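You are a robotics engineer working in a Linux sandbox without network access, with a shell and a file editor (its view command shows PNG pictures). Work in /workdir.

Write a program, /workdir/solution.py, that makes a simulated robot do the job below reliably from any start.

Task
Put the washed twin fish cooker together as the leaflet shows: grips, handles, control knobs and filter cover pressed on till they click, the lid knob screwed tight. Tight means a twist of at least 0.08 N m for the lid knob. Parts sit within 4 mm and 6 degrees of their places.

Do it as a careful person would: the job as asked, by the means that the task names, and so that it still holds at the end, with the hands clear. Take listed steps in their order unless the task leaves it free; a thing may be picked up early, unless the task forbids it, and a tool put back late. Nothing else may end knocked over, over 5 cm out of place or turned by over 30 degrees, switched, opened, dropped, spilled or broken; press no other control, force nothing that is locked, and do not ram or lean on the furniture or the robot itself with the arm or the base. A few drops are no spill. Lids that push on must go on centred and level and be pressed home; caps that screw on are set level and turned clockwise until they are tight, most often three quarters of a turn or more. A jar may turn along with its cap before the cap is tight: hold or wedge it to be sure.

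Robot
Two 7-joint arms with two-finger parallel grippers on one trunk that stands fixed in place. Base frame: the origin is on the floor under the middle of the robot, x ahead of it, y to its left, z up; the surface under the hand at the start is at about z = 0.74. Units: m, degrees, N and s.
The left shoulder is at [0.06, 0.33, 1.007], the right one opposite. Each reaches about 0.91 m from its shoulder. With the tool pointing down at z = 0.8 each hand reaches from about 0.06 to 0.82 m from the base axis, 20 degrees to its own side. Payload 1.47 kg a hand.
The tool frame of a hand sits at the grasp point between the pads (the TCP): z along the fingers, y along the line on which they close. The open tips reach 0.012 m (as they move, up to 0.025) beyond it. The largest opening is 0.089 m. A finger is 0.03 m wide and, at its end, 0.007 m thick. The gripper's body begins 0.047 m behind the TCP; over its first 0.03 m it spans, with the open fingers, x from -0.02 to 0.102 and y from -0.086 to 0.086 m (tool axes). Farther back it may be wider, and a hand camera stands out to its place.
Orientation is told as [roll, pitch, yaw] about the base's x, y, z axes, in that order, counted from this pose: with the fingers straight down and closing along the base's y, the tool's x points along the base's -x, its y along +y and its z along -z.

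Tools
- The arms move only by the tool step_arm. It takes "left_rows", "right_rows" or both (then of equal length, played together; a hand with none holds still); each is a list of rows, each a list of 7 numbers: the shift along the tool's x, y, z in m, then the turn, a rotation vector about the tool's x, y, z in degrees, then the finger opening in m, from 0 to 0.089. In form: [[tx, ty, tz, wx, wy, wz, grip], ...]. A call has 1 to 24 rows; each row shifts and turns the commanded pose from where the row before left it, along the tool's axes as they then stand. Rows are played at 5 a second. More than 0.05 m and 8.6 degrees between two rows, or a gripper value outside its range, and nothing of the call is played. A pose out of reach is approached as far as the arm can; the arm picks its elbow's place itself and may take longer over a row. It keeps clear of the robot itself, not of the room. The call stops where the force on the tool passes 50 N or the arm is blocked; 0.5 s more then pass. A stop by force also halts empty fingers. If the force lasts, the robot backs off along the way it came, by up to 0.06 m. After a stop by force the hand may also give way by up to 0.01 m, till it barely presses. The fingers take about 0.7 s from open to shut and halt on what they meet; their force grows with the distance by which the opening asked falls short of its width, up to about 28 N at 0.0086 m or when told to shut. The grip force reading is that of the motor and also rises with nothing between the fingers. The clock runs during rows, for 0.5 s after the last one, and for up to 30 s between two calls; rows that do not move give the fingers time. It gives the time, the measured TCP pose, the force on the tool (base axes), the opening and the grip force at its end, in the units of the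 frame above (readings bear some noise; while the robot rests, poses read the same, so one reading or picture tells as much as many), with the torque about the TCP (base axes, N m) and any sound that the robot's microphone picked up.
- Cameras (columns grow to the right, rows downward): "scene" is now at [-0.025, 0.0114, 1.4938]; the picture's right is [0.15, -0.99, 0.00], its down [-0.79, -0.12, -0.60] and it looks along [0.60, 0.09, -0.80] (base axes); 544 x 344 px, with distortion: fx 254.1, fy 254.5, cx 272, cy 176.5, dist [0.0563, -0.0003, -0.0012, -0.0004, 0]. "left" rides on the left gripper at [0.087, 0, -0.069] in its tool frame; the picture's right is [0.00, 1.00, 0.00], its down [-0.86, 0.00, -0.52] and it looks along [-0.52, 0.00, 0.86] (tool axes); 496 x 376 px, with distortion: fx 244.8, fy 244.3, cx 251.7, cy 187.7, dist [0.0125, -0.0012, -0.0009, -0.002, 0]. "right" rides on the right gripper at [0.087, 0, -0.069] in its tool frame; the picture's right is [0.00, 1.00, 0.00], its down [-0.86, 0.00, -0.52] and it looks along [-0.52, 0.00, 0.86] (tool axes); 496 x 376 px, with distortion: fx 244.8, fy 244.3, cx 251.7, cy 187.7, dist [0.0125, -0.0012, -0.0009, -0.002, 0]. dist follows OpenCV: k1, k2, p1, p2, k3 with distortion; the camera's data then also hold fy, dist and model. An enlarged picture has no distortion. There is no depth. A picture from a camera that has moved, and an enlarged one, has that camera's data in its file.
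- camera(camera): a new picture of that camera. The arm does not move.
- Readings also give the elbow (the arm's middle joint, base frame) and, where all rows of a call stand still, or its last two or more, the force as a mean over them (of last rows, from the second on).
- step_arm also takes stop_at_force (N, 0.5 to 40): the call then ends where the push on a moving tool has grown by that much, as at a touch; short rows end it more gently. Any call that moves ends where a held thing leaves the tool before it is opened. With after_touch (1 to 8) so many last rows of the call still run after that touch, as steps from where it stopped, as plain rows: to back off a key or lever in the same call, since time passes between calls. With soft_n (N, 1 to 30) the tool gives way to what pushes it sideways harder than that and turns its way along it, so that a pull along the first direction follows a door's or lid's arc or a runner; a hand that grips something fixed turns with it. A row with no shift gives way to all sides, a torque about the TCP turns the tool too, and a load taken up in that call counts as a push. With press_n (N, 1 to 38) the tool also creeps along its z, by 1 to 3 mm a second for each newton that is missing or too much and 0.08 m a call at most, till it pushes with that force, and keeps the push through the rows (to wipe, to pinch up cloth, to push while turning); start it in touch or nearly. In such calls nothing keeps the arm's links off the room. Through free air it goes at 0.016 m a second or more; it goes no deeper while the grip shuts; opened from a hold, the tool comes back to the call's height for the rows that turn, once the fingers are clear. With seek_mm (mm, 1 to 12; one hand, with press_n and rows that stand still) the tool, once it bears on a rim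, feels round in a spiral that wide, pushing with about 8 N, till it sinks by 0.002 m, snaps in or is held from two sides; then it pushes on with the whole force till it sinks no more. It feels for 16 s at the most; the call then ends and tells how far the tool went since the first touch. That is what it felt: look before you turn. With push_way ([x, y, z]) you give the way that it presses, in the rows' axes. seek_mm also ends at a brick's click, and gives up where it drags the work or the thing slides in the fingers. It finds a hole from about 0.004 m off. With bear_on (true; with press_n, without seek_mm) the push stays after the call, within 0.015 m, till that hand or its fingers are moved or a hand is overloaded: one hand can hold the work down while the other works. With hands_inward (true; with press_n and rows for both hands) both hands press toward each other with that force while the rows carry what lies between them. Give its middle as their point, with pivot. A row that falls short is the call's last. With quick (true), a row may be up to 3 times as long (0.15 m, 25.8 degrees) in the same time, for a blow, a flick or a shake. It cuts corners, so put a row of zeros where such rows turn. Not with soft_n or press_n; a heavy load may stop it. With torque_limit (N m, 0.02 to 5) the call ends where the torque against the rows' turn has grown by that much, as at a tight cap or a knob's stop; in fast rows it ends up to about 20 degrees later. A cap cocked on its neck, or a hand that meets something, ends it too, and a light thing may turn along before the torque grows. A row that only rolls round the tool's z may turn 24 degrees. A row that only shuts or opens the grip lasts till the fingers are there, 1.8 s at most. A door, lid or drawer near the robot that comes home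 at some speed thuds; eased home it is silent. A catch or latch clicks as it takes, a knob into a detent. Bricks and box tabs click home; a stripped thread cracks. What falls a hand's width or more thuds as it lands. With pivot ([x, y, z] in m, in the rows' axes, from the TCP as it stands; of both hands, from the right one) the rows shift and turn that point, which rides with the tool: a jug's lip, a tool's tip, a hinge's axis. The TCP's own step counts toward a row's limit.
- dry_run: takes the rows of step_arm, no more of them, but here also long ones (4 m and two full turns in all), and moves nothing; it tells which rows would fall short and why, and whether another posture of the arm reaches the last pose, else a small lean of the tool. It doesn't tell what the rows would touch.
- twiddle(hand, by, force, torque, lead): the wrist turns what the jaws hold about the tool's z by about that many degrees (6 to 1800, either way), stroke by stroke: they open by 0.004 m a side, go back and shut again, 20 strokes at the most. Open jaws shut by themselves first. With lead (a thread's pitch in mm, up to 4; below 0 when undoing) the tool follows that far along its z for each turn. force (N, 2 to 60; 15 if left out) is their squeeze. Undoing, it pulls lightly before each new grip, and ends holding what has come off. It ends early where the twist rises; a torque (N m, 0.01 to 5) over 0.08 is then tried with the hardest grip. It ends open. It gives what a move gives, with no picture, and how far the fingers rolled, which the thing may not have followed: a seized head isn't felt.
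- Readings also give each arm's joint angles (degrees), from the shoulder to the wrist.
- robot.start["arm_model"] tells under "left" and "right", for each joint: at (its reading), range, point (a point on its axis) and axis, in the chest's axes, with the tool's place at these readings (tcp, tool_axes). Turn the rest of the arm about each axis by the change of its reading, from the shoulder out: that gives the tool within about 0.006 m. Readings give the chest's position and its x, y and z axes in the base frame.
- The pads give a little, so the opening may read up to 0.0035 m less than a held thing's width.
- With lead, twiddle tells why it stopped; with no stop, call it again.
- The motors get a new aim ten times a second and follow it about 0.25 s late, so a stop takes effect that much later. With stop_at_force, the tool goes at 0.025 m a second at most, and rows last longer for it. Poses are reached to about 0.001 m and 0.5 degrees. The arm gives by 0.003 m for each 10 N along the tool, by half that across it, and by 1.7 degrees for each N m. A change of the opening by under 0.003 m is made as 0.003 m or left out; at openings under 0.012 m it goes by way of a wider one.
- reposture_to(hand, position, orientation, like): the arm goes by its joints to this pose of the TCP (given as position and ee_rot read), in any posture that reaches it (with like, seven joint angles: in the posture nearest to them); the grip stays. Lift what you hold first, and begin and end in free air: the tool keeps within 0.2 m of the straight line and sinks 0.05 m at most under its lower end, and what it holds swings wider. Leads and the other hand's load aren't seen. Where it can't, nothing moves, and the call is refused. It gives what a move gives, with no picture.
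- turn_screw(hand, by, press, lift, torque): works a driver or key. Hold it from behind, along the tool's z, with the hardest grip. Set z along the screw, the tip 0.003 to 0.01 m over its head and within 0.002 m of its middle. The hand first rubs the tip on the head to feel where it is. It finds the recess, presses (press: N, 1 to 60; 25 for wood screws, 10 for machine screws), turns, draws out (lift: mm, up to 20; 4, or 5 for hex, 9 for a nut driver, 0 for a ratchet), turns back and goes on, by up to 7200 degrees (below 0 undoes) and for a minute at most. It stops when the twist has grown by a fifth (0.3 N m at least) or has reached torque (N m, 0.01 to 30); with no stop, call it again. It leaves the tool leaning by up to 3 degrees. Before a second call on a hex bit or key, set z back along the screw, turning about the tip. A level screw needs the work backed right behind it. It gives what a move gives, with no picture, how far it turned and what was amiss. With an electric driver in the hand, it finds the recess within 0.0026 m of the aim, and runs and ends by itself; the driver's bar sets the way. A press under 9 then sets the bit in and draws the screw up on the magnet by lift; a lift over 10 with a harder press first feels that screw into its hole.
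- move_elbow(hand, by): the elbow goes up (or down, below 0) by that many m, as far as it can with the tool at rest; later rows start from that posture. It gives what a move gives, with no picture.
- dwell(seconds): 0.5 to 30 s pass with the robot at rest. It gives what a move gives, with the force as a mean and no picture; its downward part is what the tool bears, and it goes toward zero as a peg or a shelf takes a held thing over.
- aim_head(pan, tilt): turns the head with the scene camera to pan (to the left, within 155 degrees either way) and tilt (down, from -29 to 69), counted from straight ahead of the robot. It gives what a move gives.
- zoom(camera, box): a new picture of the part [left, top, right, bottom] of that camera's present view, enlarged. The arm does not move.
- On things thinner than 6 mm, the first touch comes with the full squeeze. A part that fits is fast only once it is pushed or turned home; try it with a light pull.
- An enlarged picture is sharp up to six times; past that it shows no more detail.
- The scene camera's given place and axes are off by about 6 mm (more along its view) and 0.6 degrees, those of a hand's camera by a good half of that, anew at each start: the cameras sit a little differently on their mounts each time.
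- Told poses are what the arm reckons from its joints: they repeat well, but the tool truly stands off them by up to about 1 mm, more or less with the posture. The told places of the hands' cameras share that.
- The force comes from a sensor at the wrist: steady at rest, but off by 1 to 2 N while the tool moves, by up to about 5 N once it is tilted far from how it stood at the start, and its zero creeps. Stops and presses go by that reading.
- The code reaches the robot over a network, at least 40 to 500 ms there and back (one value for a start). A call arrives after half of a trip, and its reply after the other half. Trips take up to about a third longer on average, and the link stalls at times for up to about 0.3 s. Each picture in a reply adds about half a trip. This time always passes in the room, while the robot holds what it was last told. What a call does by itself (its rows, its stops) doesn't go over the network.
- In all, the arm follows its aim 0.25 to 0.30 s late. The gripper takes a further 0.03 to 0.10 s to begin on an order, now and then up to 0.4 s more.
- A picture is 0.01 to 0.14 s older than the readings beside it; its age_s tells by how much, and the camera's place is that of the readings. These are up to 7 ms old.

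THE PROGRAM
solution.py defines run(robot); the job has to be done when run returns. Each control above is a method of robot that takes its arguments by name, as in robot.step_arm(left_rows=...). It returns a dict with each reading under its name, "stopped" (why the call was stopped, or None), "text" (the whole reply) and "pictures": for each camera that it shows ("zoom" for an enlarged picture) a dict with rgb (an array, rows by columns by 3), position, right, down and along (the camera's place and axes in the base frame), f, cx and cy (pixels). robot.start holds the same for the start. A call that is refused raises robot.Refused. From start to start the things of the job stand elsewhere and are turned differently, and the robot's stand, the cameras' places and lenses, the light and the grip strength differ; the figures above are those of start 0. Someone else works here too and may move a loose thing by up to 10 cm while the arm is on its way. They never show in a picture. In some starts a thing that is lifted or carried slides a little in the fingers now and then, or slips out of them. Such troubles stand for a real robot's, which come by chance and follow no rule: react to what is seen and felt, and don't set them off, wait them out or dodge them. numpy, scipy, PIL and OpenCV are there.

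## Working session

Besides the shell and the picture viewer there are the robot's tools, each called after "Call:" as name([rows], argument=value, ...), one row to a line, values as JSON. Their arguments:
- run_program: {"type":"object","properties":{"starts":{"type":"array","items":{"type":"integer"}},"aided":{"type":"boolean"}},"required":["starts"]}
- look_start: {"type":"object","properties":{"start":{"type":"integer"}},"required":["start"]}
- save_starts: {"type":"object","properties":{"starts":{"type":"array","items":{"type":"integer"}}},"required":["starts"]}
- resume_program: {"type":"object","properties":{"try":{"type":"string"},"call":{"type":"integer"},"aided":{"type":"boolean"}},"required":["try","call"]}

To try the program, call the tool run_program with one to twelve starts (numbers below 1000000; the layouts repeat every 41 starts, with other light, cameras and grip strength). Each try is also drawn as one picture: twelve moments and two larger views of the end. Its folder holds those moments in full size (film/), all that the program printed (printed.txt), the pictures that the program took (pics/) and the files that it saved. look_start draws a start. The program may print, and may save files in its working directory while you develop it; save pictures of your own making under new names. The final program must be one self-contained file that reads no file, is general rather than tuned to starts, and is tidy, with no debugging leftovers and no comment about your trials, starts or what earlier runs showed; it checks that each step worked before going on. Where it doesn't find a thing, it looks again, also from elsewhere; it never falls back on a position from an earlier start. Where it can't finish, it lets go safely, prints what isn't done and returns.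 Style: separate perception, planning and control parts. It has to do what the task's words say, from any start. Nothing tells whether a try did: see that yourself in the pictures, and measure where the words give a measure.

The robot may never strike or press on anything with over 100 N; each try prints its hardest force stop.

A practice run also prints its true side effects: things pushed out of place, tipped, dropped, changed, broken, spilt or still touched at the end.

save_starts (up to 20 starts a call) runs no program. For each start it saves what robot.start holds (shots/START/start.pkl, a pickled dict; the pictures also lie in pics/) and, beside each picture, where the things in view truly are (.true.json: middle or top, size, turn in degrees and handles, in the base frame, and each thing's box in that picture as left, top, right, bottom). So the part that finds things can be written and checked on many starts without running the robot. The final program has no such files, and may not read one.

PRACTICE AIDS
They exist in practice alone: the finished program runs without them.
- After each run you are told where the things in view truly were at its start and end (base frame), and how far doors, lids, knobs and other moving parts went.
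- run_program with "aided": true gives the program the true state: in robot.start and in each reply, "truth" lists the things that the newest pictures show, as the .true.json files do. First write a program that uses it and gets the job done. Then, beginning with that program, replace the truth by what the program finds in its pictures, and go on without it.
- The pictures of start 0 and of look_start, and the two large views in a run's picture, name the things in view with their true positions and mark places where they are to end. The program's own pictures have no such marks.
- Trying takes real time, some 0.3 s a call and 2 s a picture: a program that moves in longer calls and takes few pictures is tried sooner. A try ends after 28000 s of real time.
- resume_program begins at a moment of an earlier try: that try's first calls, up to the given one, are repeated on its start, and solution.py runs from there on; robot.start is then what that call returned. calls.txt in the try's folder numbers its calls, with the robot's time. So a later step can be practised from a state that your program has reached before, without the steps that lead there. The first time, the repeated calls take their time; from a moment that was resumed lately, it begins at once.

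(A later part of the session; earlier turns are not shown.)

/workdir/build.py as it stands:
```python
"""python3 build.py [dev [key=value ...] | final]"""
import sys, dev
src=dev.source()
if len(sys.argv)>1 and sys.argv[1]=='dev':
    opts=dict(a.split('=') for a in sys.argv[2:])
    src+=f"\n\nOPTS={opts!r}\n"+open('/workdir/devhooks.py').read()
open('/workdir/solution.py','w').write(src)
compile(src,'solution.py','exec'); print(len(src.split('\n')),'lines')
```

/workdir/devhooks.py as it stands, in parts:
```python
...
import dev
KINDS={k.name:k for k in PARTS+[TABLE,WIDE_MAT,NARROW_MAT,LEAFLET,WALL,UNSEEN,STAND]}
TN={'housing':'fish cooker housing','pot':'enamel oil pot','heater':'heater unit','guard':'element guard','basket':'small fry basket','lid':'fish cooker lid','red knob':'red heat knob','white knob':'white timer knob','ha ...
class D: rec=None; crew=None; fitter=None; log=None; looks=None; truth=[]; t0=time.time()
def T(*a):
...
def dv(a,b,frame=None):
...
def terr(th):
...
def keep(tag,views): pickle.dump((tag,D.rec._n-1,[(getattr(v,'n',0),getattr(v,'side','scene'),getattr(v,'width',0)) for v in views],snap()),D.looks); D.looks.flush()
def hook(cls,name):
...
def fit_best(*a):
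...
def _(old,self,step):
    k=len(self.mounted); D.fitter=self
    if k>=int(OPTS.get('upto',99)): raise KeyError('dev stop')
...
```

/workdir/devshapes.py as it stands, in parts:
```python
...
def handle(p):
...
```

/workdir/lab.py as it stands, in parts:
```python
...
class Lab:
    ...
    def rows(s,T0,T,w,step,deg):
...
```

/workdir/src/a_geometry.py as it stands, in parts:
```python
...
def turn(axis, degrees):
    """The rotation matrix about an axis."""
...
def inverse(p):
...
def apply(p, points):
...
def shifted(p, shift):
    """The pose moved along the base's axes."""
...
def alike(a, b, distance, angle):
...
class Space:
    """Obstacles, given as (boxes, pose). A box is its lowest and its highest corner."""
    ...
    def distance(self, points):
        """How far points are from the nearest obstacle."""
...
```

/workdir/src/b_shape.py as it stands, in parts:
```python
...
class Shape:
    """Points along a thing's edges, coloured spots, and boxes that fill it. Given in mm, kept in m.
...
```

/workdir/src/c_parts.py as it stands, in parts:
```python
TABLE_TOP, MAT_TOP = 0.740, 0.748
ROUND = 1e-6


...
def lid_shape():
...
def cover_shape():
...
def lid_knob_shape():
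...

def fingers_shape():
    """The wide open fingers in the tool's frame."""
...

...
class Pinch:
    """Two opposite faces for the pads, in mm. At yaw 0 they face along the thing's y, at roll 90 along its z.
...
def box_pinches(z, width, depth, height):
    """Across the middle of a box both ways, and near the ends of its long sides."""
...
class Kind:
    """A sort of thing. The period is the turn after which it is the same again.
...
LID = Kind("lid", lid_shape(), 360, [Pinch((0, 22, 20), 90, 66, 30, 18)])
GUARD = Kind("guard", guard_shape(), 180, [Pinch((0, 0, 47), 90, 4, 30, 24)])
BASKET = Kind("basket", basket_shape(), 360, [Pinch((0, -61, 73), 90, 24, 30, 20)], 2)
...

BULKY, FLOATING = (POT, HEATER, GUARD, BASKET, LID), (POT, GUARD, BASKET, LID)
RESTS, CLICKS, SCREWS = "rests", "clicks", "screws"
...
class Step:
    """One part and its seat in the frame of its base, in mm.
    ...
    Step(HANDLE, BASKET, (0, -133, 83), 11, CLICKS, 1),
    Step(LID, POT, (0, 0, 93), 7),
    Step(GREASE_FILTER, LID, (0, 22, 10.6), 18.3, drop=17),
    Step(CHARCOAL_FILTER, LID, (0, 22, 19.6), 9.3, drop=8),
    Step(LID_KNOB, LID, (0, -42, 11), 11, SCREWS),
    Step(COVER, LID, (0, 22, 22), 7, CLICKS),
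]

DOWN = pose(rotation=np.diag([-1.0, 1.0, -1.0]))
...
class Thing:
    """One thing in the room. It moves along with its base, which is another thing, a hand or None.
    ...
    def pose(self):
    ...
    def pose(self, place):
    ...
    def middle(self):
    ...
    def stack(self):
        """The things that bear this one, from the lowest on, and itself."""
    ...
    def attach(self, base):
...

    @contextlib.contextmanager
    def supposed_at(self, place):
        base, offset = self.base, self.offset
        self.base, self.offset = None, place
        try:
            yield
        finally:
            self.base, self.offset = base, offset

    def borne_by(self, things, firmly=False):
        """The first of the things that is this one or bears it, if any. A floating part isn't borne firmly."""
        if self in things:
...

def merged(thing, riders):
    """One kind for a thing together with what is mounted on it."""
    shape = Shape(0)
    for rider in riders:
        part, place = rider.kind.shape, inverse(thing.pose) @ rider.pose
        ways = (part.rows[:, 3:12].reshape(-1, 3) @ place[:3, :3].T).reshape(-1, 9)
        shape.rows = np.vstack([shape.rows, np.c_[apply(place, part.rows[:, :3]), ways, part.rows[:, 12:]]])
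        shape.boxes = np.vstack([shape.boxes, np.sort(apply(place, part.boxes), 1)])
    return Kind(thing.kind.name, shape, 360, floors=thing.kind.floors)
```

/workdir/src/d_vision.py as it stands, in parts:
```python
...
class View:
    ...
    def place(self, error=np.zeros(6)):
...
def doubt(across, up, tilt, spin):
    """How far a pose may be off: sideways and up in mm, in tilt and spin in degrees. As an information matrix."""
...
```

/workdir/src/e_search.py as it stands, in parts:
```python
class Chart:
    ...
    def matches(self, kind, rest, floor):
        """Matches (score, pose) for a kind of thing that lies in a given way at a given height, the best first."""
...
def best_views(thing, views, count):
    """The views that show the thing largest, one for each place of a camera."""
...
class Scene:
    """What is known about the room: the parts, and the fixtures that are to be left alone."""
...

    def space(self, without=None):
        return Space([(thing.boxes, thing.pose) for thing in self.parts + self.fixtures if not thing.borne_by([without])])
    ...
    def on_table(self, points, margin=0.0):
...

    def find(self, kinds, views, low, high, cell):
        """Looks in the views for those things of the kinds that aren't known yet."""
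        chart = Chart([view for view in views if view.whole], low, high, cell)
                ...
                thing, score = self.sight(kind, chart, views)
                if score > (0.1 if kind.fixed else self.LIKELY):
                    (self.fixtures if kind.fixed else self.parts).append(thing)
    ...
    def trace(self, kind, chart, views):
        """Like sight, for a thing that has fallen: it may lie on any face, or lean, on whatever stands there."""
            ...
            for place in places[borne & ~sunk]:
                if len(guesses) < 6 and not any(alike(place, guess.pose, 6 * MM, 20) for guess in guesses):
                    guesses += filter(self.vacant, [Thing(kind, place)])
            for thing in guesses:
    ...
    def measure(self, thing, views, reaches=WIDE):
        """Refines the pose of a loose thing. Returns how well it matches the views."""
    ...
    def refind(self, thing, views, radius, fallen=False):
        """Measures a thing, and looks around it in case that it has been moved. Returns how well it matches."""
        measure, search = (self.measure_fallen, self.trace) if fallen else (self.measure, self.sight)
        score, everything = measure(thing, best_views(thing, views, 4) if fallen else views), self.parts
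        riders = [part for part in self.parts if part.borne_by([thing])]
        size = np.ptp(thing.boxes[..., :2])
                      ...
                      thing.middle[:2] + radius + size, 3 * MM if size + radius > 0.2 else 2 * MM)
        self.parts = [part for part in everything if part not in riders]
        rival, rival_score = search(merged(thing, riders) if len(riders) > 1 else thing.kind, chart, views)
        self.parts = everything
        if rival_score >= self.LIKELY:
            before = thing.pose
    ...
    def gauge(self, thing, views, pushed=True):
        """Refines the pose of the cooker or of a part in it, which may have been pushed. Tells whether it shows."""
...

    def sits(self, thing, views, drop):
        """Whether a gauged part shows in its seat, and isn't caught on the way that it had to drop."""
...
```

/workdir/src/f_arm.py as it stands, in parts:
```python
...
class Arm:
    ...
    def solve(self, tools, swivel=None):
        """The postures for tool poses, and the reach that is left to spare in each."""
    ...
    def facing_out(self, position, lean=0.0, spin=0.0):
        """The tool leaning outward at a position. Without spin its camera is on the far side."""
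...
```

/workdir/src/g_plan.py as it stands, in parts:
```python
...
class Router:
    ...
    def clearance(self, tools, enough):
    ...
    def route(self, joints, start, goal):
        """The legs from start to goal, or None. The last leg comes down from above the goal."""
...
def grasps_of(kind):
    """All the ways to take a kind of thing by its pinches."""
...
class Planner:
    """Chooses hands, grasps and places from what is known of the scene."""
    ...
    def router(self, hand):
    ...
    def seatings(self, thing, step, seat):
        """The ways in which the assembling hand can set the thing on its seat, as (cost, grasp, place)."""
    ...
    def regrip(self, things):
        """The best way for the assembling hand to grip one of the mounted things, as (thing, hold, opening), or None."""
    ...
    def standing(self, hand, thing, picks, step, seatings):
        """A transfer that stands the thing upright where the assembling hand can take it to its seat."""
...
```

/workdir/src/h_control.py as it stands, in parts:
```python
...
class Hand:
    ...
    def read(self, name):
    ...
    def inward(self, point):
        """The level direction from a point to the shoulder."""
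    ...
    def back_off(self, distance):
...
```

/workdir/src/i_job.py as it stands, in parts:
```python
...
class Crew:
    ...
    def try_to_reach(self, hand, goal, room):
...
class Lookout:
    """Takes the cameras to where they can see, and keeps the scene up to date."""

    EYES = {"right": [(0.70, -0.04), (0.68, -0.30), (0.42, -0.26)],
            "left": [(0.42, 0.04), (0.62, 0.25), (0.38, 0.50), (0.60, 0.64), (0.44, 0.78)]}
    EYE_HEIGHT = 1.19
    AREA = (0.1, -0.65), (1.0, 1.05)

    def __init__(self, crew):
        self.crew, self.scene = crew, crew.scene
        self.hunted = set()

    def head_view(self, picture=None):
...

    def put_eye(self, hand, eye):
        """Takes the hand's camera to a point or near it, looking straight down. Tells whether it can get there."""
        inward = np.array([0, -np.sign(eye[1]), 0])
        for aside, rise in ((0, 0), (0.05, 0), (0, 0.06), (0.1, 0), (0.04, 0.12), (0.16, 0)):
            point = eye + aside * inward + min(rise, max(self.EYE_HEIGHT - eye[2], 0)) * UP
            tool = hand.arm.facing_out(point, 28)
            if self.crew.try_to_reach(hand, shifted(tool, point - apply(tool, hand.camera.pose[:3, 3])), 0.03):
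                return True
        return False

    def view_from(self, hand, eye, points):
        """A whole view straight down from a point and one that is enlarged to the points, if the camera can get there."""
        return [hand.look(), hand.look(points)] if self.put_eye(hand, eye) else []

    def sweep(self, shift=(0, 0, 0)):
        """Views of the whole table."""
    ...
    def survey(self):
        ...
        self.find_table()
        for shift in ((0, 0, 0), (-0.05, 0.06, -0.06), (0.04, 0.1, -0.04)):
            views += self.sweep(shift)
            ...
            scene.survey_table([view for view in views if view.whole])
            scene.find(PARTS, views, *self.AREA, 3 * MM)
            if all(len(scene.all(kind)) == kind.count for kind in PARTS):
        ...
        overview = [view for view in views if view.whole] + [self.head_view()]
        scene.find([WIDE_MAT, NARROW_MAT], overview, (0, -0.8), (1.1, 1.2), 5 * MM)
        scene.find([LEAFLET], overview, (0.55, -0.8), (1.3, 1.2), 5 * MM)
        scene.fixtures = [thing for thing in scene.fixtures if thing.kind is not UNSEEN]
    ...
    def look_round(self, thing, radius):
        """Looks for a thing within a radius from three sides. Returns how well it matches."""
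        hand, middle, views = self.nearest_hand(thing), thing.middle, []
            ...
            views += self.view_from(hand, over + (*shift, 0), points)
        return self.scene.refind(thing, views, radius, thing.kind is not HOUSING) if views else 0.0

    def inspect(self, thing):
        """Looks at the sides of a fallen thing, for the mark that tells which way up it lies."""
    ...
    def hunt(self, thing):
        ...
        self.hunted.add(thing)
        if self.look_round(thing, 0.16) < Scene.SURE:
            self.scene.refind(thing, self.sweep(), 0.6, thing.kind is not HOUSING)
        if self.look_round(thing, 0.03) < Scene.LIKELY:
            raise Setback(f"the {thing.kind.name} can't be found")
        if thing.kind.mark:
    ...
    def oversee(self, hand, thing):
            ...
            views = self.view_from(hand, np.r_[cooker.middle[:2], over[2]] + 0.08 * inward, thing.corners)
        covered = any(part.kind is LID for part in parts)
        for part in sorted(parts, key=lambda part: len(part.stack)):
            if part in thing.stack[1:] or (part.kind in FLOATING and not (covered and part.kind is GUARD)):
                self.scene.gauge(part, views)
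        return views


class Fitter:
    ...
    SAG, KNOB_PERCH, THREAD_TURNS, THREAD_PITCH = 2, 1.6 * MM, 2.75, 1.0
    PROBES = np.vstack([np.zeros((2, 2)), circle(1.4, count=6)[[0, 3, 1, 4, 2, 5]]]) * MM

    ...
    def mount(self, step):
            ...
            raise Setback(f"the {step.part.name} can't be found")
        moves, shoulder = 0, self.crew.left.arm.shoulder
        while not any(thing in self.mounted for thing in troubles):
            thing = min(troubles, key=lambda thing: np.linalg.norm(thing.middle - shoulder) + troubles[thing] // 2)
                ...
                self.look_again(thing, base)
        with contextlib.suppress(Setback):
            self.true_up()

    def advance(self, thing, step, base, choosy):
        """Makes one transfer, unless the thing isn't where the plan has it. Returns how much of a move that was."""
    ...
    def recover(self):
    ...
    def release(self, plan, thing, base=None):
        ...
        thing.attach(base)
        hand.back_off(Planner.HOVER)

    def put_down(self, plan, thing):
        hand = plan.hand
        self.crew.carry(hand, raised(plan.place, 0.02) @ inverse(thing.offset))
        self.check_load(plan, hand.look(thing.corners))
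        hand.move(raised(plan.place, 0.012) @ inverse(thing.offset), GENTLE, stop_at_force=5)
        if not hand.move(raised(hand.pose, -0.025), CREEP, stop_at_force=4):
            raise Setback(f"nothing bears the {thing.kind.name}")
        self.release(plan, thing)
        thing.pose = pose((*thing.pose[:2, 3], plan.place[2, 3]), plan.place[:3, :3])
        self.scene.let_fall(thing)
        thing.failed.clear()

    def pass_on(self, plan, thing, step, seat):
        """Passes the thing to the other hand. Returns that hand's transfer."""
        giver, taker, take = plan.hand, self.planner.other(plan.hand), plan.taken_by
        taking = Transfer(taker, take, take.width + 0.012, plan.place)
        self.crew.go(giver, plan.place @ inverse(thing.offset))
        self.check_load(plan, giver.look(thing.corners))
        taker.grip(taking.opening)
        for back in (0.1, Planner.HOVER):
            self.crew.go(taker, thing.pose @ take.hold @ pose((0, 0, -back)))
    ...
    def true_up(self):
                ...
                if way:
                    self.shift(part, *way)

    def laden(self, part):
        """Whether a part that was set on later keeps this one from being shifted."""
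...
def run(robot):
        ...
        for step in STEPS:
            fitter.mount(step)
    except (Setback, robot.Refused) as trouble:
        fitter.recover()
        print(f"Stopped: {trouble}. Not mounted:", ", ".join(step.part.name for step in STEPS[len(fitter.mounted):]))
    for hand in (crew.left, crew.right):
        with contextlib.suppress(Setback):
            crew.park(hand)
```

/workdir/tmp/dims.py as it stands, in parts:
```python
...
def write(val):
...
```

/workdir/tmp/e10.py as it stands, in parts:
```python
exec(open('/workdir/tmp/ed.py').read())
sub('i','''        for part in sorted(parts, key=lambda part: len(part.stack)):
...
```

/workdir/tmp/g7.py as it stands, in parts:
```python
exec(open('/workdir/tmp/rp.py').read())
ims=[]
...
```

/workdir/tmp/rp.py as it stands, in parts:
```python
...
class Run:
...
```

View /workdir/tmp/m.png

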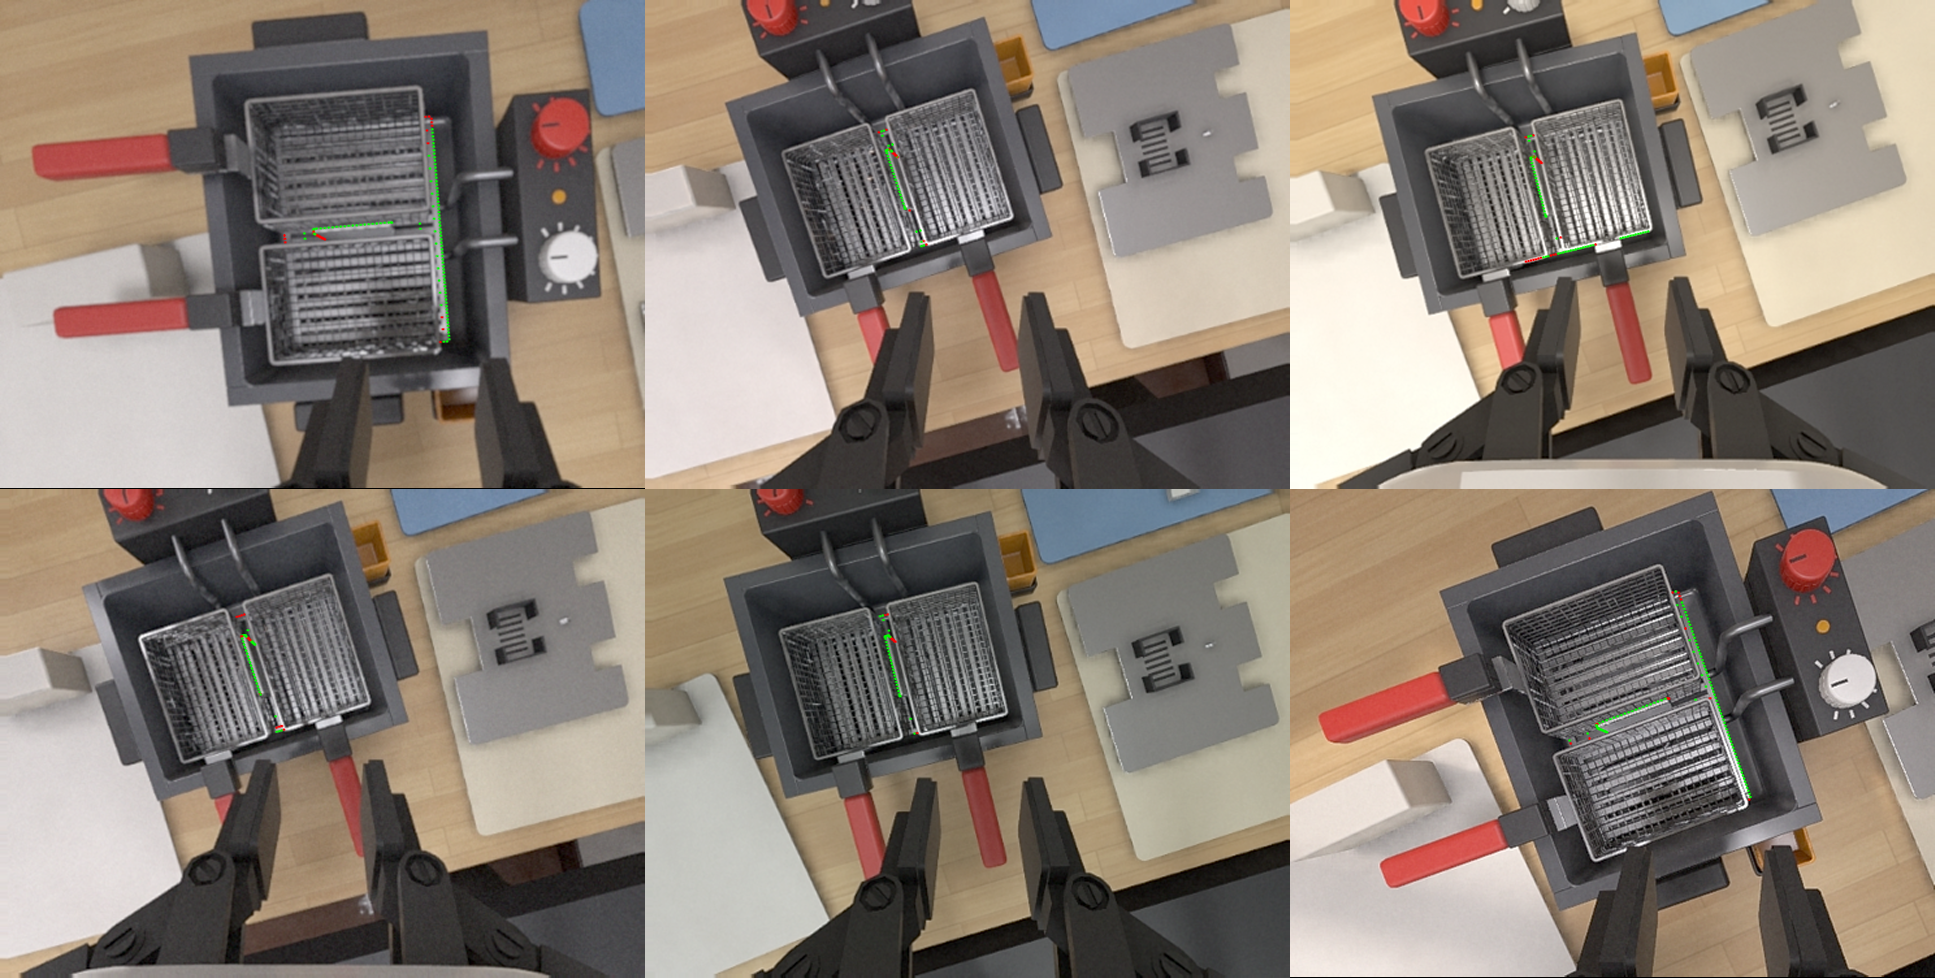

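```bash
cd /workdir && cat src/b_shape.py | sed -n 1,105p; cat > tmp/ss.py <<'E'
import glob,re,collections
S=collections.defaultdict(list)
for d in sorted(glob.glob('/workdir/runs/03[2-9]_*')):
    try: L=open(d+'/trace.txt').read().split('\n')
    except: continue
    for l in L:
        if 'mount left' in l: break
        m=re.search(r'sight ([a-z ]+) (\d\.\d+)',l)
        if m: S[m[1]].append(float(m[2]))
for k,v in S.items(): print(k,len(v),sorted(v)[:8])
E
python tmp/ss.py; sed -n '/def facing_out/,/^    def [a-z_]*(/p' src/f_arm.py
```

```text
# ======================================================================================
# Models: what each thing looks like, the room it takes, where it is held and where it goes
# ======================================================================================

DARK, GREY, LIGHT, RED, ORANGE, BLUE, WOOD = range(7)
SHINY = 2


def rectangle(x0, x1, y0, y1, corner=0.0):
    """A counter-clockwise outline, with rounded corners if asked."""
    if not corner:
        return np.array([(x1, y1), (x0, y1), (x0, y0), (x1, y0)], float)
    centres = rectangle(x0 + corner, x1 - corner, y0 + corner, y1 - corner)
    angles = np.radians(90 * np.arange(4)[:, None] + np.linspace(0, 90, 4))
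    return (centres[:, None] + corner * np.stack([np.cos(angles), np.sin(angles)], -1)).reshape(-1, 2)


def centred(width, depth, corner=0.0, x=0.0, y=0.0):
    return rectangle(x - width / 2, x + width / 2, y - depth / 2, y + depth / 2, corner)


def circle(radius, x=0.0, y=0.0, count=24):
    angles = np.linspace(0, 2 * np.pi, count, endpoint=False)
    return np.c_[x + radius * np.cos(angles), y + radius * np.sin(angles)]


class Shape:
    """Points along a thing's edges, coloured spots, and boxes that fill it. Given in mm, kept in m.

    A point lies on the axis of its edge's rounding and knows the two faces that meet there.
    Its shade is +1 where the thing is darker than what shows beyond the edge, -1 where it is
    lighter, 0 where that depends on the light, and SHINY where glints leave only the hue to go by.
    """

    def __init__(self, spacing):
        self.spacing = spacing
        self.rows = np.zeros((0, 15))
        self.boxes = np.zeros((0, 2, 3))
        self.spots, self.colours = np.zeros((0, 3)), np.zeros(0, int)

    def line(self, start, end, face_a, face_b, radius=0.0, shade=0, crease=False):
        start, end = np.asarray(start, float), np.asarray(end, float)
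        count = max(1, int(np.linalg.norm(end - start) / self.spacing + 0.537))
        points = start + (np.arange(count)[:, None] + 0.5) / count * (end - start)
        rest = np.r_[unit(end - start), face_a, face_b, radius * MM, shade, crease]
        self.rows = np.vstack([self.rows, np.c_[points * MM, np.tile(rest, (count, 1))]])

    def prism(self, outline, z0, z1, radius=0.0, shade=0, crease=False, foot=True):
        """The edges of an upright prism; a clockwise outline gives those of a hole."""
        along = unit(np.roll(outline, -1, 0) - outline)
        out = np.c_[along[:, 1], -along[:, 0], np.zeros(len(outline))]
        before = np.roll(out, 1, 0)
        inset = outline - radius * ((out + before) / (1 + (out * before).sum(1, keepdims=True)))[:, :2]
        for a, b, face, previous in zip(inset, np.roll(inset, -1, 0), out, before):
            self.line([*a, z1 - radius], [*b, z1 - radius], face, UP, radius, shade, crease)
            if foot:
                self.line([*a, z0 + radius], [*b, z0 + radius], face, -UP, radius, shade, crease)
            if np.cross(previous, face)[2] > 0 and z1 - z0 > 2 * radius + self.spacing:
                self.line([*a, z0 + radius], [*a, z1 - radius], previous, face, radius, shade)

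    def block(self, x0, x1, y0, y1, z0, z1, radius=0.0, **style):
        self.prism(rectangle(x0, x1, y0, y1, radius * 1.01), z0, z1, radius, **style)
        self.solid(x0, x1, y0, y1, z0, z1)

    def post(self, x, y, diameter, z0, z1, radius=0.0, **style):
        self.prism(circle(diameter / 2, x, y, 24 if diameter > 12 else 12), z0, z1, radius, **style)
        for a, b in ((0.46, 0.19), (0.35, 0.35), (0.19, 0.46)):
            self.solid(x - a * diameter, x + a * diameter, y - b * diameter, y + b * diameter, z0, z1)

    def paint(self, outline, z, shade, face=UP):
        """The border of a mark on a level face."""
        for a, b in zip(outline, np.roll(outline, -1, 0)):
            out = unit(np.array([b[1] - a[1], a[0] - b[0], 0.0]))
            self.line([*a, z], [*b, z], unit(face + 0.05 * out), face, 0.0, shade, True)

    def tube(self, points, diameter, bend, shade=0):
        """The straight runs of a tube whose runs follow the axes."""
        for a, b in itertools.pairwise(np.array(points, float)):
            along = unit(b - a)
            u = np.roll(np.abs(along), 1)
            v = np.cross(along, u)
            for face_a, face_b in ((u, v), (v, -u), (-u, -v), (-v, u)):
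                self.line(a + bend * along, b - bend * along, face_a, face_b, diameter / 2, shade)
            self.solid(*np.c_[np.minimum(a, b) - 0.35 * diameter, np.maximum(a, b) + 0.35 * diameter].ravel())

    def tint(self, colour, xs, ys, z):
        spots = np.array(list(itertools.product(xs, ys, [z]))) * MM
        self.spots, self.colours = np.vstack([self.spots, spots]), np.r_[self.colours, [colour] * len(spots)]

    def solid(self, x0, x1, y0, y1, z0, z1):
        self.boxes = np.vstack([self.boxes, np.array([[[x0, y0, z0], [x1, y1, z1]]]) * MM])

    def walls(self, outer, inner, z0, z1):
        """Fills the room between two rectangles."""
        (x0, y0), (x1, y1) = outer.min(0), outer.max(0)
        (u0, v0), (u1, v1) = inner.min(0), inner.max(0)
        for box in ((x0, u0, v0, v1), (u1, x1, v0, v1), (u0, u1, y0, v0), (u0, u1, v1, y1)):
            self.solid(*box, z0, z1)


def corners(boxes):
    """The eight corners of each box."""
    return boxes[:, np.array(list(itertools.product((0, 1), repeat=3))), np.arange(3)]

table 6 [0.2, 0.2, 0.24, 0.31, 0.33, 0.41]
housing 41 [0.42, 0.43, 0.44, 0.44, 0.45, 0.45, 0.45, 0.46]
pot 41 [0.47, 0.55, 0.62, 0.65, 0.66, 0.67, 0.68, 0.69]
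heater 41 [0.43, 0.46, 0.46, 0.47, 0.48, 0.49, 0.52, 0.53]
lid 41 [0.76, 0.76, 0.76, 0.76, 0.77, 0.77, 0.77, 0.79]
guard 41 [0.59, 0.6, 0.6, 0.6, 0.6, 0.61, 0.62, 0.62]
basket 83 [0.21, 0.37, 0.39, 0.42, 0.42, 0.43, 0.44, 0.46]
handle 82 [0.65, 0.66, 0.67, 0.67, 0.69, 0.69, 0.7, 0.71]
filter cover 41 [0.81, 0.81, 0.82, 0.83, 0.83, 0.83, 0.84, 0.84]
side grip 82 [0.71, 0.72, 0.74, 0.74, 0.76, 0.76, 0.77, 0.78]
drip cup 41 [0.33, 0.38, 0.4, 0.42, 0.42, 0.43, 0.44, 0.44]
charcoal filter 41 [0.68, 0.71, 0.72, 0.72, 0.73, 0.73, 0.75, 0.75]
grease filter 41 [0.7, 0.71, 0.71, 0.72, 0.72, 0.72, 0.73, 0.74]
red knob 41 [0.45, 0.47, 0.48, 0.5, 0.54, 0.56, 0.58, 0.58]
white knob 41 [0.52, 0.53, 0.55, 0.56, 0.57, 0.57, 0.57, 0.57]
lid knob 41 [0.6, 0.6, 0.61, 0.64, 0.67, 0.67, 0.7, 0.7]
wide mat 82 [0.4, 0.46, 0.47, 0.47, 0.49, 0.5, 0.52, 0.54]
narrow mat 41 [0.55, 0.56, 0.57, 0.58, 0.58, 0.59, 0.6, 0.62]
leaflet 41 [0.46, 0.47, 0.49, 0.5, 0.52, 0.54, 0.54, 0.59]
    def facing_out(self, position, lean=0.0, spin=0.0):
        """The tool leaning outward at a position. Without spin its camera is on the far side."""
        rotation = turn(UP, heading(position - self.shoulder)) @ turn((0, 1, 0), -lean) @ turn(UP, 180 - spin)
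        return pose(position, rotation) @ DOWN

    def arc(self, start, goal, count=0):
```

```bash
cd /workdir && cat > tmp/e1.py <<'E'
exec(open('/workdir/tmp/ed.py').read())
sub('b','''    def walls(self, outer, inner, z0, z1):''','''    def include(self, other, place):
        """Adds the edges and boxes of another shape, which lies at a pose in this one."""
        ways = (other.rows[:, 3:12].reshape(-1, 3) @ place[:3, :3].T).reshape(-1, 9)
        self.rows = np.vstack([self.rows, np.c_[apply(place, other.rows[:, :3]), ways, other.rows[:, 12:]]])
        self.boxes = np.vstack([self.boxes, np.sort(apply(place, other.boxes), 1)])

    def walls(self, outer, inner, z0, z1):''')
fn('c','merged','''
def merged(thing, riders):
    """One kind for a thing together with what is mounted on it."""
    shape = Shape(0)
    for rider in riders:
        shape.include(rider.kind.shape, inverse(thing.pose) @ rider.pose)
    return Kind(thing.kind.name, shape, 360, floors=thing.kind.floors)
''')
sub('c','''def fingers_shape():''','''def finished_lid_shape():
    s = lid_shape()
    s.include(cover_shape(), pose(np.array(COVER_SEAT) * MM))
    s.include(lid_knob_shape(), pose(np.array(LID_KNOB_SEAT) * MM))
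    return s


def fingers_shape():''')
sub('c','''ROUND = 1e-6
''','''LID_SEAT, COVER_SEAT, LID_KNOB_SEAT = (0, 0, 93), (0, 22, 22), (0, -42, 11)
ROUND = 1e-6
''')
sub('c','''GUARD = Kind("guard"''','''FINISHED_LID = Kind("finished lid", finished_lid_shape(), 360, box_pinches(28, 74, 58, 12, 22)[:2])
GUARD = Kind("guard"''')
sub('c','''box_pinches(28, 74, 58, 12, 22)[:2]''','''[Pinch((0, 22, 28), 90, 74, 30, 12), Pinch((0, 22, 28), 0, 58, 30, 12)]''')
sub('c','''BULKY, FLOATING = (POT, HEATER, GUARD, BASKET, LID), (POT, GUARD, BASKET, LID)''','''LIDS = (LID, FINISHED_LID)
BULKY, FLOATING = (POT, HEATER, GUARD, BASKET, *LIDS), (POT, GUARD, BASKET, *LIDS)''')
sub('c','Step(LID, POT, (0, 0, 93), 7)','Step(LID, POT, LID_SEAT, 7)')
sub('c','Step(LID_KNOB, LID, (0, -42, 11), 11, SCREWS)','Step(LID_KNOB, LID, LID_KNOB_SEAT, 11, SCREWS)')
sub('c','''    Step(COVER, LID, (0, 22, 22), 7, CLICKS),
]
''','''    Step(COVER, LID, COVER_SEAT, 7, CLICKS),
]
LID_BACK_ON = Step(FINISHED_LID, POT, LID_SEAT, 7)
''')
fn('e','Scene.vacant','''
    def vacant(self, thing, fallen=False):
        """Whether a thing that seems to be seen is over the table, and not where another is known to be.

        No thing lies within one of its kind, and only a fall takes a bulky one into another.
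        """
        def excludes(other):
            return other.kind is thing.kind or (thing.kind in BULKY and other.kind in BULKY and not fallen)

        peers = self.all(thing.kind) if thing.kind.fixed else self.parts
        bodies = [(other.hull if excludes(other) else other.boxes, other.pose)
                  for other in peers + self.all(LEAFLET) + self.all(STAND)]
        core = np.linspace((*thing.middle[:2], thing.bottom + 2 * MM), thing.middle, 4)
        return self.on_table(thing.middle) and not (bodies and Space(bodies).distance(core).min() < 0)
''')
sub('e','''                if len(guesses) < 6 and not any(alike(place, guess.pose, 6 * MM, 20) for guess in guesses):
                    guesses += filter(self.vacant, [Thing(kind, place)])''','''                fresh = len(guesses) < 6 and not any(alike(place, guess.pose, 6 * MM, 20) for guess in guesses)
                if fresh and self.vacant(Thing(kind, place), True):
                    guesses.append(Thing(kind, place))''')
sub('e','''    def find(self, kinds, views, low, high, cell):
        """Looks in the views for those things of the kinds that aren't known yet."""''','''    def find(self, kinds, views, low, high, cell, least):
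        """Looks in the views for those things of the kinds that aren't known yet, and notes those that score enough."""''')
sub('e','if score > (0.1 if kind.fixed else self.LIKELY):','if score > least:')
sub('e','''    def sits(self, thing, views, drop):''','''    def scan(self, thing, views):
        """Tries a gauged part all along its y, for one of which too little shows to draw a fit to it from afar."""
        guesses = [(thing.pose @ pose((0, y * MM, 0)), doubt(1.5, 0.1, 0.03, 0.4), NARROW, 0.05 * bool(y)) for y in range(-14, 15, 2)]
        fit_best(thing, guesses, views, self.parts)

    def sits(self, thing, views, drop):''')
sub('i','''        for shift in ((0, 0, 0), (-0.05, 0.06, -0.06), (0.04, 0.1, -0.04)):''','''        for shift, least in (((0, 0, 0), 0.41), ((-0.05, 0.06, -0.06), 0.35), ((0.04, 0.1, -0.04), Scene.SHOWS)):''')
sub('i','*self.AREA, 3 * MM)','*self.AREA, 3 * MM, least)')
sub('i','(1.1, 1.2), 5 * MM)','(1.1, 1.2), 5 * MM, 0.1)')
sub('i','(1.3, 1.2), 5 * MM)','(1.3, 1.2), 5 * MM, 0.1)')
sub('i','''        self.hunted = set()
''','''        self.hunted, self.jolted = set(), False
''')
sub('i','''        """Looks for a thing within a radius from three sides. Returns how well it matches."""''','''        """Looks for a thing within a radius from three sides. Returns how well it matches, or None without a view."""''')
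sub('i','if views else 0.0\n\n    def inspect','if views else None\n\n    def inspect')
sub('i','''        if self.look_round(thing, 0.16) < Scene.SURE:
            self.scene.refind(thing, self.sweep(), 0.6, thing.kind is not HOUSING)
        if self.look_round(thing, 0.03) < Scene.LIKELY:
''','''        score = self.look_round(thing, 0.16) or 0.0
        if score < Scene.SURE:
            score = self.scene.refind(thing, self.sweep(), 0.6, thing.kind is not HOUSING)
        close_score = self.look_round(thing, 0.03)
        if (score if close_score is None else close_score) < Scene.LIKELY:
''')
sub('i','''        covered = any(part.kind is LID for part in parts)
        for part in sorted(parts, key=lambda part: len(part.stack)):
            if part in thing.stack[1:] or (part.kind in FLOATING and not (covered and part.kind is GUARD)):
                self.scene.gauge(part, views)
        return views
''','''        covered = any(part.kind in LIDS for part in parts)
        baskets = {part: part.offset for part in parts if part.kind is BASKET}
        for part in sorted(parts, key=lambda part: len(part.stack)):
            if part in thing.stack[1:] or (part.kind in FLOATING and not (covered and part.kind is GUARD)):
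                self.scene.gauge(part, views)
        if covered:
            slide = np.mean([(basket.offset - before)[:2, 3] for basket, before in baskets.items()], 0)
            self.jolted |= np.linalg.norm(slide) > self.JOLT
        return views

    def peer_at(self, guard):
        """Measures the guard under the baskets, from over the gaps before and behind them."""
        hand, views = self.crew.left, []
        for y in (-0.06, 0.06):
            if self.put_eye(hand, apply(guard.base.pose, (0, y, 0.36))):
                views.append(hand.look(guard.corners))
        if self.scene.gauge(guard, views):
            self.scene.scan(guard, views)
''')
sub('i','''    """Takes the cameras to where they can see, and keeps the scene up to date."""
''','''    """Takes the cameras to where they can see, and keeps the scene up to date.

    The guard can't be seen under the lid. If both baskets slide there, it counts as jolted along with them.
    """
''')
sub('i','    EYE_HEIGHT = 1.19\n','    EYE_HEIGHT, JOLT = 1.19, 2.8 * MM\n')
sub('i','''        moves, shoulder = 0, self.crew.left.arm.shoulder
''','''        if step.part in LIDS:
            self.touch_up(self.right_guard)
        moves, shoulder = 0, self.crew.left.arm.shoulder
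''')
sub('i','''        with contextlib.suppress(Setback):
            self.true_up()

''','''        self.touch_up(self.true_up)

    def touch_up(self, correction):
        """Makes a correction that the job can go on without."""
        try:
            correction()
        except Setback:
            self.recover()

    def lift_lid(self):
        """Takes the finished lid off the pot, as one part from now on, and lays it on the table."""
        hand, lid = self.crew.left, next(part for part in self.mounted if part.kind in LIDS)
        pot, seat = lid.base, lid.due
        self.scene.parts = [part for part in self.scene.parts if part.base is not lid]
        self.mounted, self.clicked_on = ([part for part in parts if not part.borne_by([lid])]
                                         for parts in (self.mounted, self.clicked_on))
        lid.kind, lid.seat = FINISHED_LID, None
        lid.attach(None)
        for _ in range(4):
            try:
                picks = self.planner.picks(hand, lid, grasps_of(lid.kind))
                plan = self.planner.standing(hand, lid, picks, LID_BACK_ON, self.planner.seatings(lid, LID_BACK_ON, seat))
                if plan and self.take(plan, lid):
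                    self.put_down(plan, lid)
            except Setback:
                self.recover()
                self.look_again(lid, pot)
            if gap(lid.pose, seat)[0] > 0.2:
                break
        self.lookout.oversee(hand, pot)

''')
sub('i','''                    self.shift(part, *way)
''','''                    self.shift(part, *way)
                    self.lookout.oversee(self.crew.left, way[0])
''')
sub('i','''        hand.back_off(Planner.HOVER)
        self.lookout.oversee(hand, thing)
''','''        hand.back_off(Planner.HOVER)

    def right_guard(self):
        """Checks the guard under the baskets. To shift it, the fingers press their inner walls against its handle."""
        guard, baskets = self.scene.all(GUARD)[0], self.scene.all(BASKET)
        for _ in range(3):
            self.lookout.peer_at(guard)
            if alike(guard.pose, guard.due, 2.8 * MM, 2.8):
                break
            with carried_by(guard, baskets):
                way = self.planner.regrip([guard])
            if not way:
                break
            before = guard.pose
            self.shift(guard, guard, way[1], self.STRADDLE)
            for basket in baskets:
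                squeezed = inverse(before) @ basket.pose
                squeezed[0, 3] = np.sign(squeezed[0, 3]) * self.SQUEEZED
                basket.pose = guard.pose @ squeezed
            self.lookout.oversee(self.crew.left, guard.base)
            self.true_up()
''')
sub('i','''    PROBES = np.vstack''','''    STRADDLE, SQUEEZED = 40 * MM, 47 * MM
    PROBES = np.vstack''')
sub('i','''            with carried_by(guard, baskets):
                way = self.planner.regrip([guard])
''','''            with self.scene.without(baskets):
                way = self.planner.regrip([guard])
''')
sub('e','''    def space(self, without=None):''','''    @contextlib.contextmanager
    def without(self, things):
        """Leaves the things and what they bear out of account for a while."""
        everything = self.parts
        self.parts = [part for part in everything if not part.borne_by(things)]
        try:
            yield
        finally:
            self.parts = everything

    def space(self, without=None):''')
sub('e','''        score, everything = measure(thing, best_views(thing, views, 4) if fallen else views), self.parts
''','''        score = measure(thing, best_views(thing, views, 4) if fallen else views)
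''')
sub('e','''        self.parts = [part for part in everything if part not in riders]
        rival, rival_score = search(merged(thing, riders) if len(riders) > 1 else thing.kind, chart, views)
        self.parts = everything
''','''        with self.without([thing]):
            rival, rival_score = search(merged(thing, riders) if len(riders) > 1 else thing.kind, chart, views)
''')
sub('i','''            fitter.mount(step)
''','''            fitter.mount(step)
        for _ in range(2):
            if lookout.jolted:
                lookout.jolted = False
                fitter.lift_lid()
                fitter.mount(LID_BACK_ON)
''')
os.chdir('/workdir')
for f in ('devhooks.py','tmp/rp.py'):
    s=open(f).read().replace("UNSEEN,STAND]}","UNSEEN,STAND,FINISHED_LID]}").replace("'lid':'fish cooker lid',","'lid':'fish cooker lid','finished lid':'fish cooker lid',"); open(f,'w').write(s)
E
python tmp/e1.py && python build.py dev
cat > tmp/pe.py <<'E'
exec(open('/workdir/tmp/rp.py').read())
R=Run('039_start177'); H,S,P=crew_at(R,0,R.state(0))
for h in H:
  for z in (0.96,1.02,1.1,1.19):
    row=''
    for r in np.arange(.16,.5,.03):
        ok=0
        for az in (-60,-20,20,60):
            p=np.r_[h.arm.shoulder[:2]+r*turn(UP,az)[:2,0],z]; t=h.arm.facing_out(p,28); t=shifted(t,p-apply(t,h.camera.pose[:3,3]))
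            ro=P.router(h); ok+=bool(ro.clearance(t,.04)[0]>.03 and ro.route(h.arm.solve(h.home)[0][0],h.home,t))
        row+=f' {r:.2f}:{ok}'
    print(h.side,z,row)
E
export OMP_NUM_THREADS=1 OPENBLAS_NUM_THREADS=1; time python tmp/pe.py
```

```text
3256 lines
left 0.96  0.16:0 0.19:0 0.22:0 0.25:0 0.28:0 0.31:0 0.34:0 0.37:0 0.40:0 0.43:0 0.46:3 0.49:2
left 1.02  0.16:0 0.19:0 0.22:0 0.25:0 0.28:0 0.31:0 0.34:0 0.37:0 0.40:0 0.43:4 0.46:4 0.49:4
left 1.1  0.16:0 0.19:0 0.22:0 0.25:0 0.28:0 0.31:4 0.34:4 0.37:4 0.40:4 0.43:4 0.46:4 0.49:4
left 1.19  0.16:0 0.19:0 0.22:3 0.25:4 0.28:4 0.31:4 0.34:4 0.37:4 0.40:4 0.43:4 0.46:4 0.49:4
right 0.96  0.16:0 0.19:0 0.22:0 0.25:0 0.28:0 0.31:0 0.34:0 0.37:0 0.40:0 0.43:0 0.46:1 0.49:2
right 1.02  0.16:0 0.19:0 0.22:0 0.25:0 0.28:0 0.31:0 0.34:0 0.37:0 0.40:0 0.43:2 0.46:2 0.49:2
right 1.1  0.16:0 0.19:0 0.22:0 0.25:0 0.28:0 0.31:2 0.34:3 0.37:2 0.40:2 0.43:2 0.46:2 0.49:2
right 1.19  0.16:0 0.19:0 0.22:3 0.25:3 0.28:3 0.31:3 0.34:3 0.37:2 0.40:2 0.43:2 0.46:2 0.49:2
real	0m9.665s
user	0m9.354s
sys	0m0.167s
```

```bash
cd /workdir && cat > tmp/pe.py <<'E'
exec(open('/workdir/tmp/rp.py').read())
R=Run('039_start177'); H,S,P=crew_at(R,0,R.state(0))
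h=H[0]; ro=P.router(h)
for lean,out,rise in ((10,.07,0),(10,.09,.06),(0,.13,0),(0,.16,.06),(10,.1,.12)):
  for z in (0.96,1.02):
    row=''
    for r in np.arange(.16,.5,.03):
        ok=0
        for az in (-60,-20,20,60):
            p=np.r_[h.arm.shoulder[:2]+(r+out)*turn(UP,az)[:2,0],z+rise]; t=h.arm.facing_out(p,lean); t=shifted(t,p-apply(t,h.camera.pose[:3,3]))
            ok+=bool(ro.clearance(t,.04)[0]>.03 and ro.route(h.arm.solve(h.home)[0][0],h.home,t))
        row+=f' {r:.2f}:{ok}'
    print(lean,out,rise,z,row)
E
export OMP_NUM_THREADS=1 OPENBLAS_NUM_THREADS=1; time python tmp/pe.py
```

```text
10 0.07 0 0.96  0.16:0 0.19:0 0.22:0 0.25:0 0.28:0 0.31:4 0.34:3 0.37:3 0.40:3 0.43:3 0.46:2 0.49:2
10 0.07 0 1.02  0.16:0 0.19:0 0.22:0 0.25:4 0.28:4 0.31:4 0.34:4 0.37:4 0.40:4 0.43:4 0.46:4 0.49:4
10 0.09 0.06 0.96  0.16:0 0.19:0 0.22:4 0.25:4 0.28:4 0.31:4 0.34:4 0.37:4 0.40:4 0.43:4 0.46:4 0.49:4
10 0.09 0.06 1.02  0.16:0 0.19:0 0.22:4 0.25:4 0.28:4 0.31:4 0.34:4 0.37:4 0.40:4 0.43:4 0.46:4 0.49:4
0 0.13 0 0.96  0.16:0 0.19:4 0.22:4 0.25:4 0.28:3 0.31:3 0.34:3 0.37:3 0.40:3 0.43:2 0.46:2 0.49:2
0 0.13 0 1.02  0.16:2 0.19:4 0.22:4 0.25:4 0.28:4 0.31:4 0.34:4 0.37:4 0.40:4 0.43:4 0.46:3 0.49:3
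0 0.16 0.06 0.96  0.16:4 0.19:4 0.22:4 0.25:4 0.28:4 0.31:4 0.34:4 0.37:4 0.40:4 0.43:3 0.46:3 0.49:3
0 0.16 0.06 1.02  0.16:4 0.19:4 0.22:4 0.25:4 0.28:4 0.31:4 0.34:4 0.37:4 0.40:4 0.43:3 0.46:3 0.49:3
10 0.1 0.12 0.96  0.16:0 0.19:0 0.22:4 0.25:4 0.28:4 0.31:4 0.34:4 0.37:4 0.40:4 0.43:4 0.46:4 0.49:4
10 0.1 0.12 1.02  0.16:4 0.19:4 0.22:4 0.25:4 0.28:4 0.31:4 0.34:4 0.37:4 0.40:4 0.43:4 0.46:4 0.49:4
real	0m13.409s
user	0m12.384s
sys	0m0.311s
```

```bash
cd /workdir && cat > tmp/e1.py <<'E'
exec(open('/workdir/tmp/ed.py').read())
fn('i','Lookout.put_eye','''
    def put_eye(self, hand, eye):
        """Takes the hand's camera to a point or near it, looking down. Tells whether it can get there.

        Where the point is too near the shoulder, the camera looks back from farther out.
        """
        aside, out = np.array([0, -np.sign(eye[1]), 0]), -hand.inward(eye)
        for shift, rise, lean in ((0, 0, 28), (0.05 * aside, 0, 28), (0, 0.06, 28), (0.1 * aside, 0, 28), (0.04 * aside, 0.12, 28),
                                  (0.16 * aside, 0, 28), (0.09 * out, 0.06, 10), (0.16 * out, 0.06, 0)):
            point = eye + shift + min(rise, max(self.EYE_HEIGHT - eye[2], 0)) * UP
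            tool = hand.arm.facing_out(point, lean)
            if self.crew.try_to_reach(hand, shifted(tool, point - apply(tool, hand.camera.pose[:3, 3])), 0.03):
                return True
        return False
''')
os.chdir('/workdir')
s=open('devhooks.py').read()
s=s.replace("k=len(self.mounted); D.fitter=self","k=17 if step is LID_BACK_ON else len(self.mounted); D.fitter=self")
s+='''
@hook(Scene,'scan')
def _(old,self,t,views):
    b=t.pose; old(self,t,views); T('  scan',f"{len(views)} {D.share:.2f} {dv(t.pose,b)}{terr(t)}",'due',dv(t.pose,t.due,t.base.pose)); keep('scan guard',views)
@hook(Fitter,'lift_lid')
def _(old,self):
    T('LIFT LID'); old(self); T('LIFTED')
if 'guard' in OPTS:
    MODE=int(os.getcwd().split('start')[-1].split('_')[0])%4 if 'start' in os.getcwd() else None
    @hook(Fitter,'mount')
    def _(old,self,step):
        D.mode=int(abs(self.crew.link.robot.start['left_position'][1])*1e4)%4 if MODE is None else MODE
        if step.part is GUARD and D.mode<3: T('MODE',D.mode); step=Step(GUARD,HOUSING,((0,-14,46),(3,-13.5,46),(-5,0,46))[D.mode],5)
        old(self,step)
        if step.part is COVER and D.mode<3: self.lookout.jolted=True
    @hook(Fitter,'right_guard')
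    def _(old,self):
        g=self.scene.all(GUARD)[0]
        if (D.mode==2 or self.scene.all(FINISHED_LID)) and g.seat[1,3]!=-5*MM: g.offset=g.seat=pose(np.array((0,-5,46))*MM)
        old(self)
'''
open('devhooks.py','w').write(s)
E
python tmp/e1.py && python build.py dev guard=1 && cat tmp/plantest.py | head -50
```

```text
3280 lines
"""python plantest.py RUN.. : plan every step offline from the surveyed state, with routes as at run time"""
from rp import *
SK=[]
class Fake(Hand):
    pose=property(lambda s:s._p); joints=property(lambda s:s._q); width=property(lambda s:s._w)
    def at(s,legs): s._p,s._q=legs[-1].tools[-1],legs[-1].joints[-1]
def setup(R,sn):
    H,S,P=crew_at(R,0,sn)
    for h in H: h.__class__=Fake; h._p=h.home; h._q=h.arm.solve(h.home)[0][0]; h._w=WIDEST
    return H,S,P
def go(P,h,goal,log):
    r=P.router(h); legs=None
    if h.load:
        t=time.time(); legs=r.skimming(h.joints,h.pose,goal); SK.append((h.load.kind.name,legs,r,time.time()-t))
        if not legs: log.append('NOSKIM')
    legs=legs or r.route(h.joints,h.pose,goal)
    if not legs:
        legs=r.detour(h.joints,h.pose,goal); log.append('DETOUR' if legs else 'NOROUTE')
    if legs: h.at(legs)
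    else: h._p=goal; h._q=h.arm.solve(goal)[0][0]
def play(H,S,P,steps=STEPS,mounted=None):
    mounted=mounted or []; out=[]
    for step in steps:
        base=[t for t in S.all(HOUSING)+mounted if t.kind is step.base][step.which]
        th=min((t for t in S.all(step.part) if t not in mounted),key=lambda t:np.linalg.norm(t.middle-H[0].arm.shoulder))
        seat=base.pose@pose(np.array(step.seat)*MM); log=[]; t0=time.time()
        for moves in range(5):
            try: p=P.transfer(th,step,seat,moves<2)
            except Setback as e: log.append('FAIL '+str(e)[:14]); break
            h=p.hand; o=P.other(h); log.append(h.side[0]+('' if p.final else 'p' if p.taken_by else 's')+('%d'%(180-tilt_of(th.pose@p.grasp.hold)) if tilt_of(th.pose@p.grasp.hold)<150 else ''))
            if not alike(o.pose,o.home,.01,5): go(P,o,o.home,log)
            h._w=p.opening; g=th.pose@p.grasp.hold; hv=pose((0,0,-P.HOVER)); go(P,h,g@hv,log)
            h._q=h.arm.track(h._q,between(g@hv,g))[-1]; h._p=g; h._w=p.grasp.width; h.hold(th)
            if p.taken_by:
                go(P,h,p.place@p.grasp.hold,log); h.hold(None); o._w=p.taken_by.width+.012
                go(P,o,th.pose@p.taken_by.hold@pose((0,0,-.1)),log); g=th.pose@p.taken_by.hold; o._q=o.arm.track(o._q,between(o._p,g))[-1]; o._p=g; o.hold(th)
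                g=h._p@pose((0,0,-.1)); h._q=h.arm.track(h._q,between(h._p,g))[-1]; h._p=g; go(P,h,h.home,log)
                p=P.standing(o,th,[(0,p.taken_by,o._w)],step,P.seatings(th,step,seat)); h=o
                if not p: log.append('FAIL stand'); o.hold(None); break
            go(P,h,raised(p.place,step.hover if p.final else .02)@p.grasp.hold,log); h.hold(None); th.pose=p.place
            g=p.place@p.grasp.seated@hv; h._q=h.arm.track(h._q,between(h._p,g))[-1]; h._p=g; h._w=min(p.opening,p.grasp.width+.008)
            if p.final: break
        else: log.append('FAIL loop')
        th.attach(base); th.offset=th.seat=pose(np.array(step.seat)*MM); mounted.append(th)
        if th.kind in FLOATING and not P.regrip([th]): log.append('NOREGRIP')
        if th.kind is COVER:
            log+=['NOREGRIP '+t.kind.name for t in mounted if t.kind in(HANDLE,COVER) and not P.regrip([t])]
        out.append('+'.join(log)+(f'({time.time()-t0:.0f}s)' if time.time()-t0>8 else ''))
    return out
def surveyed(r):
```

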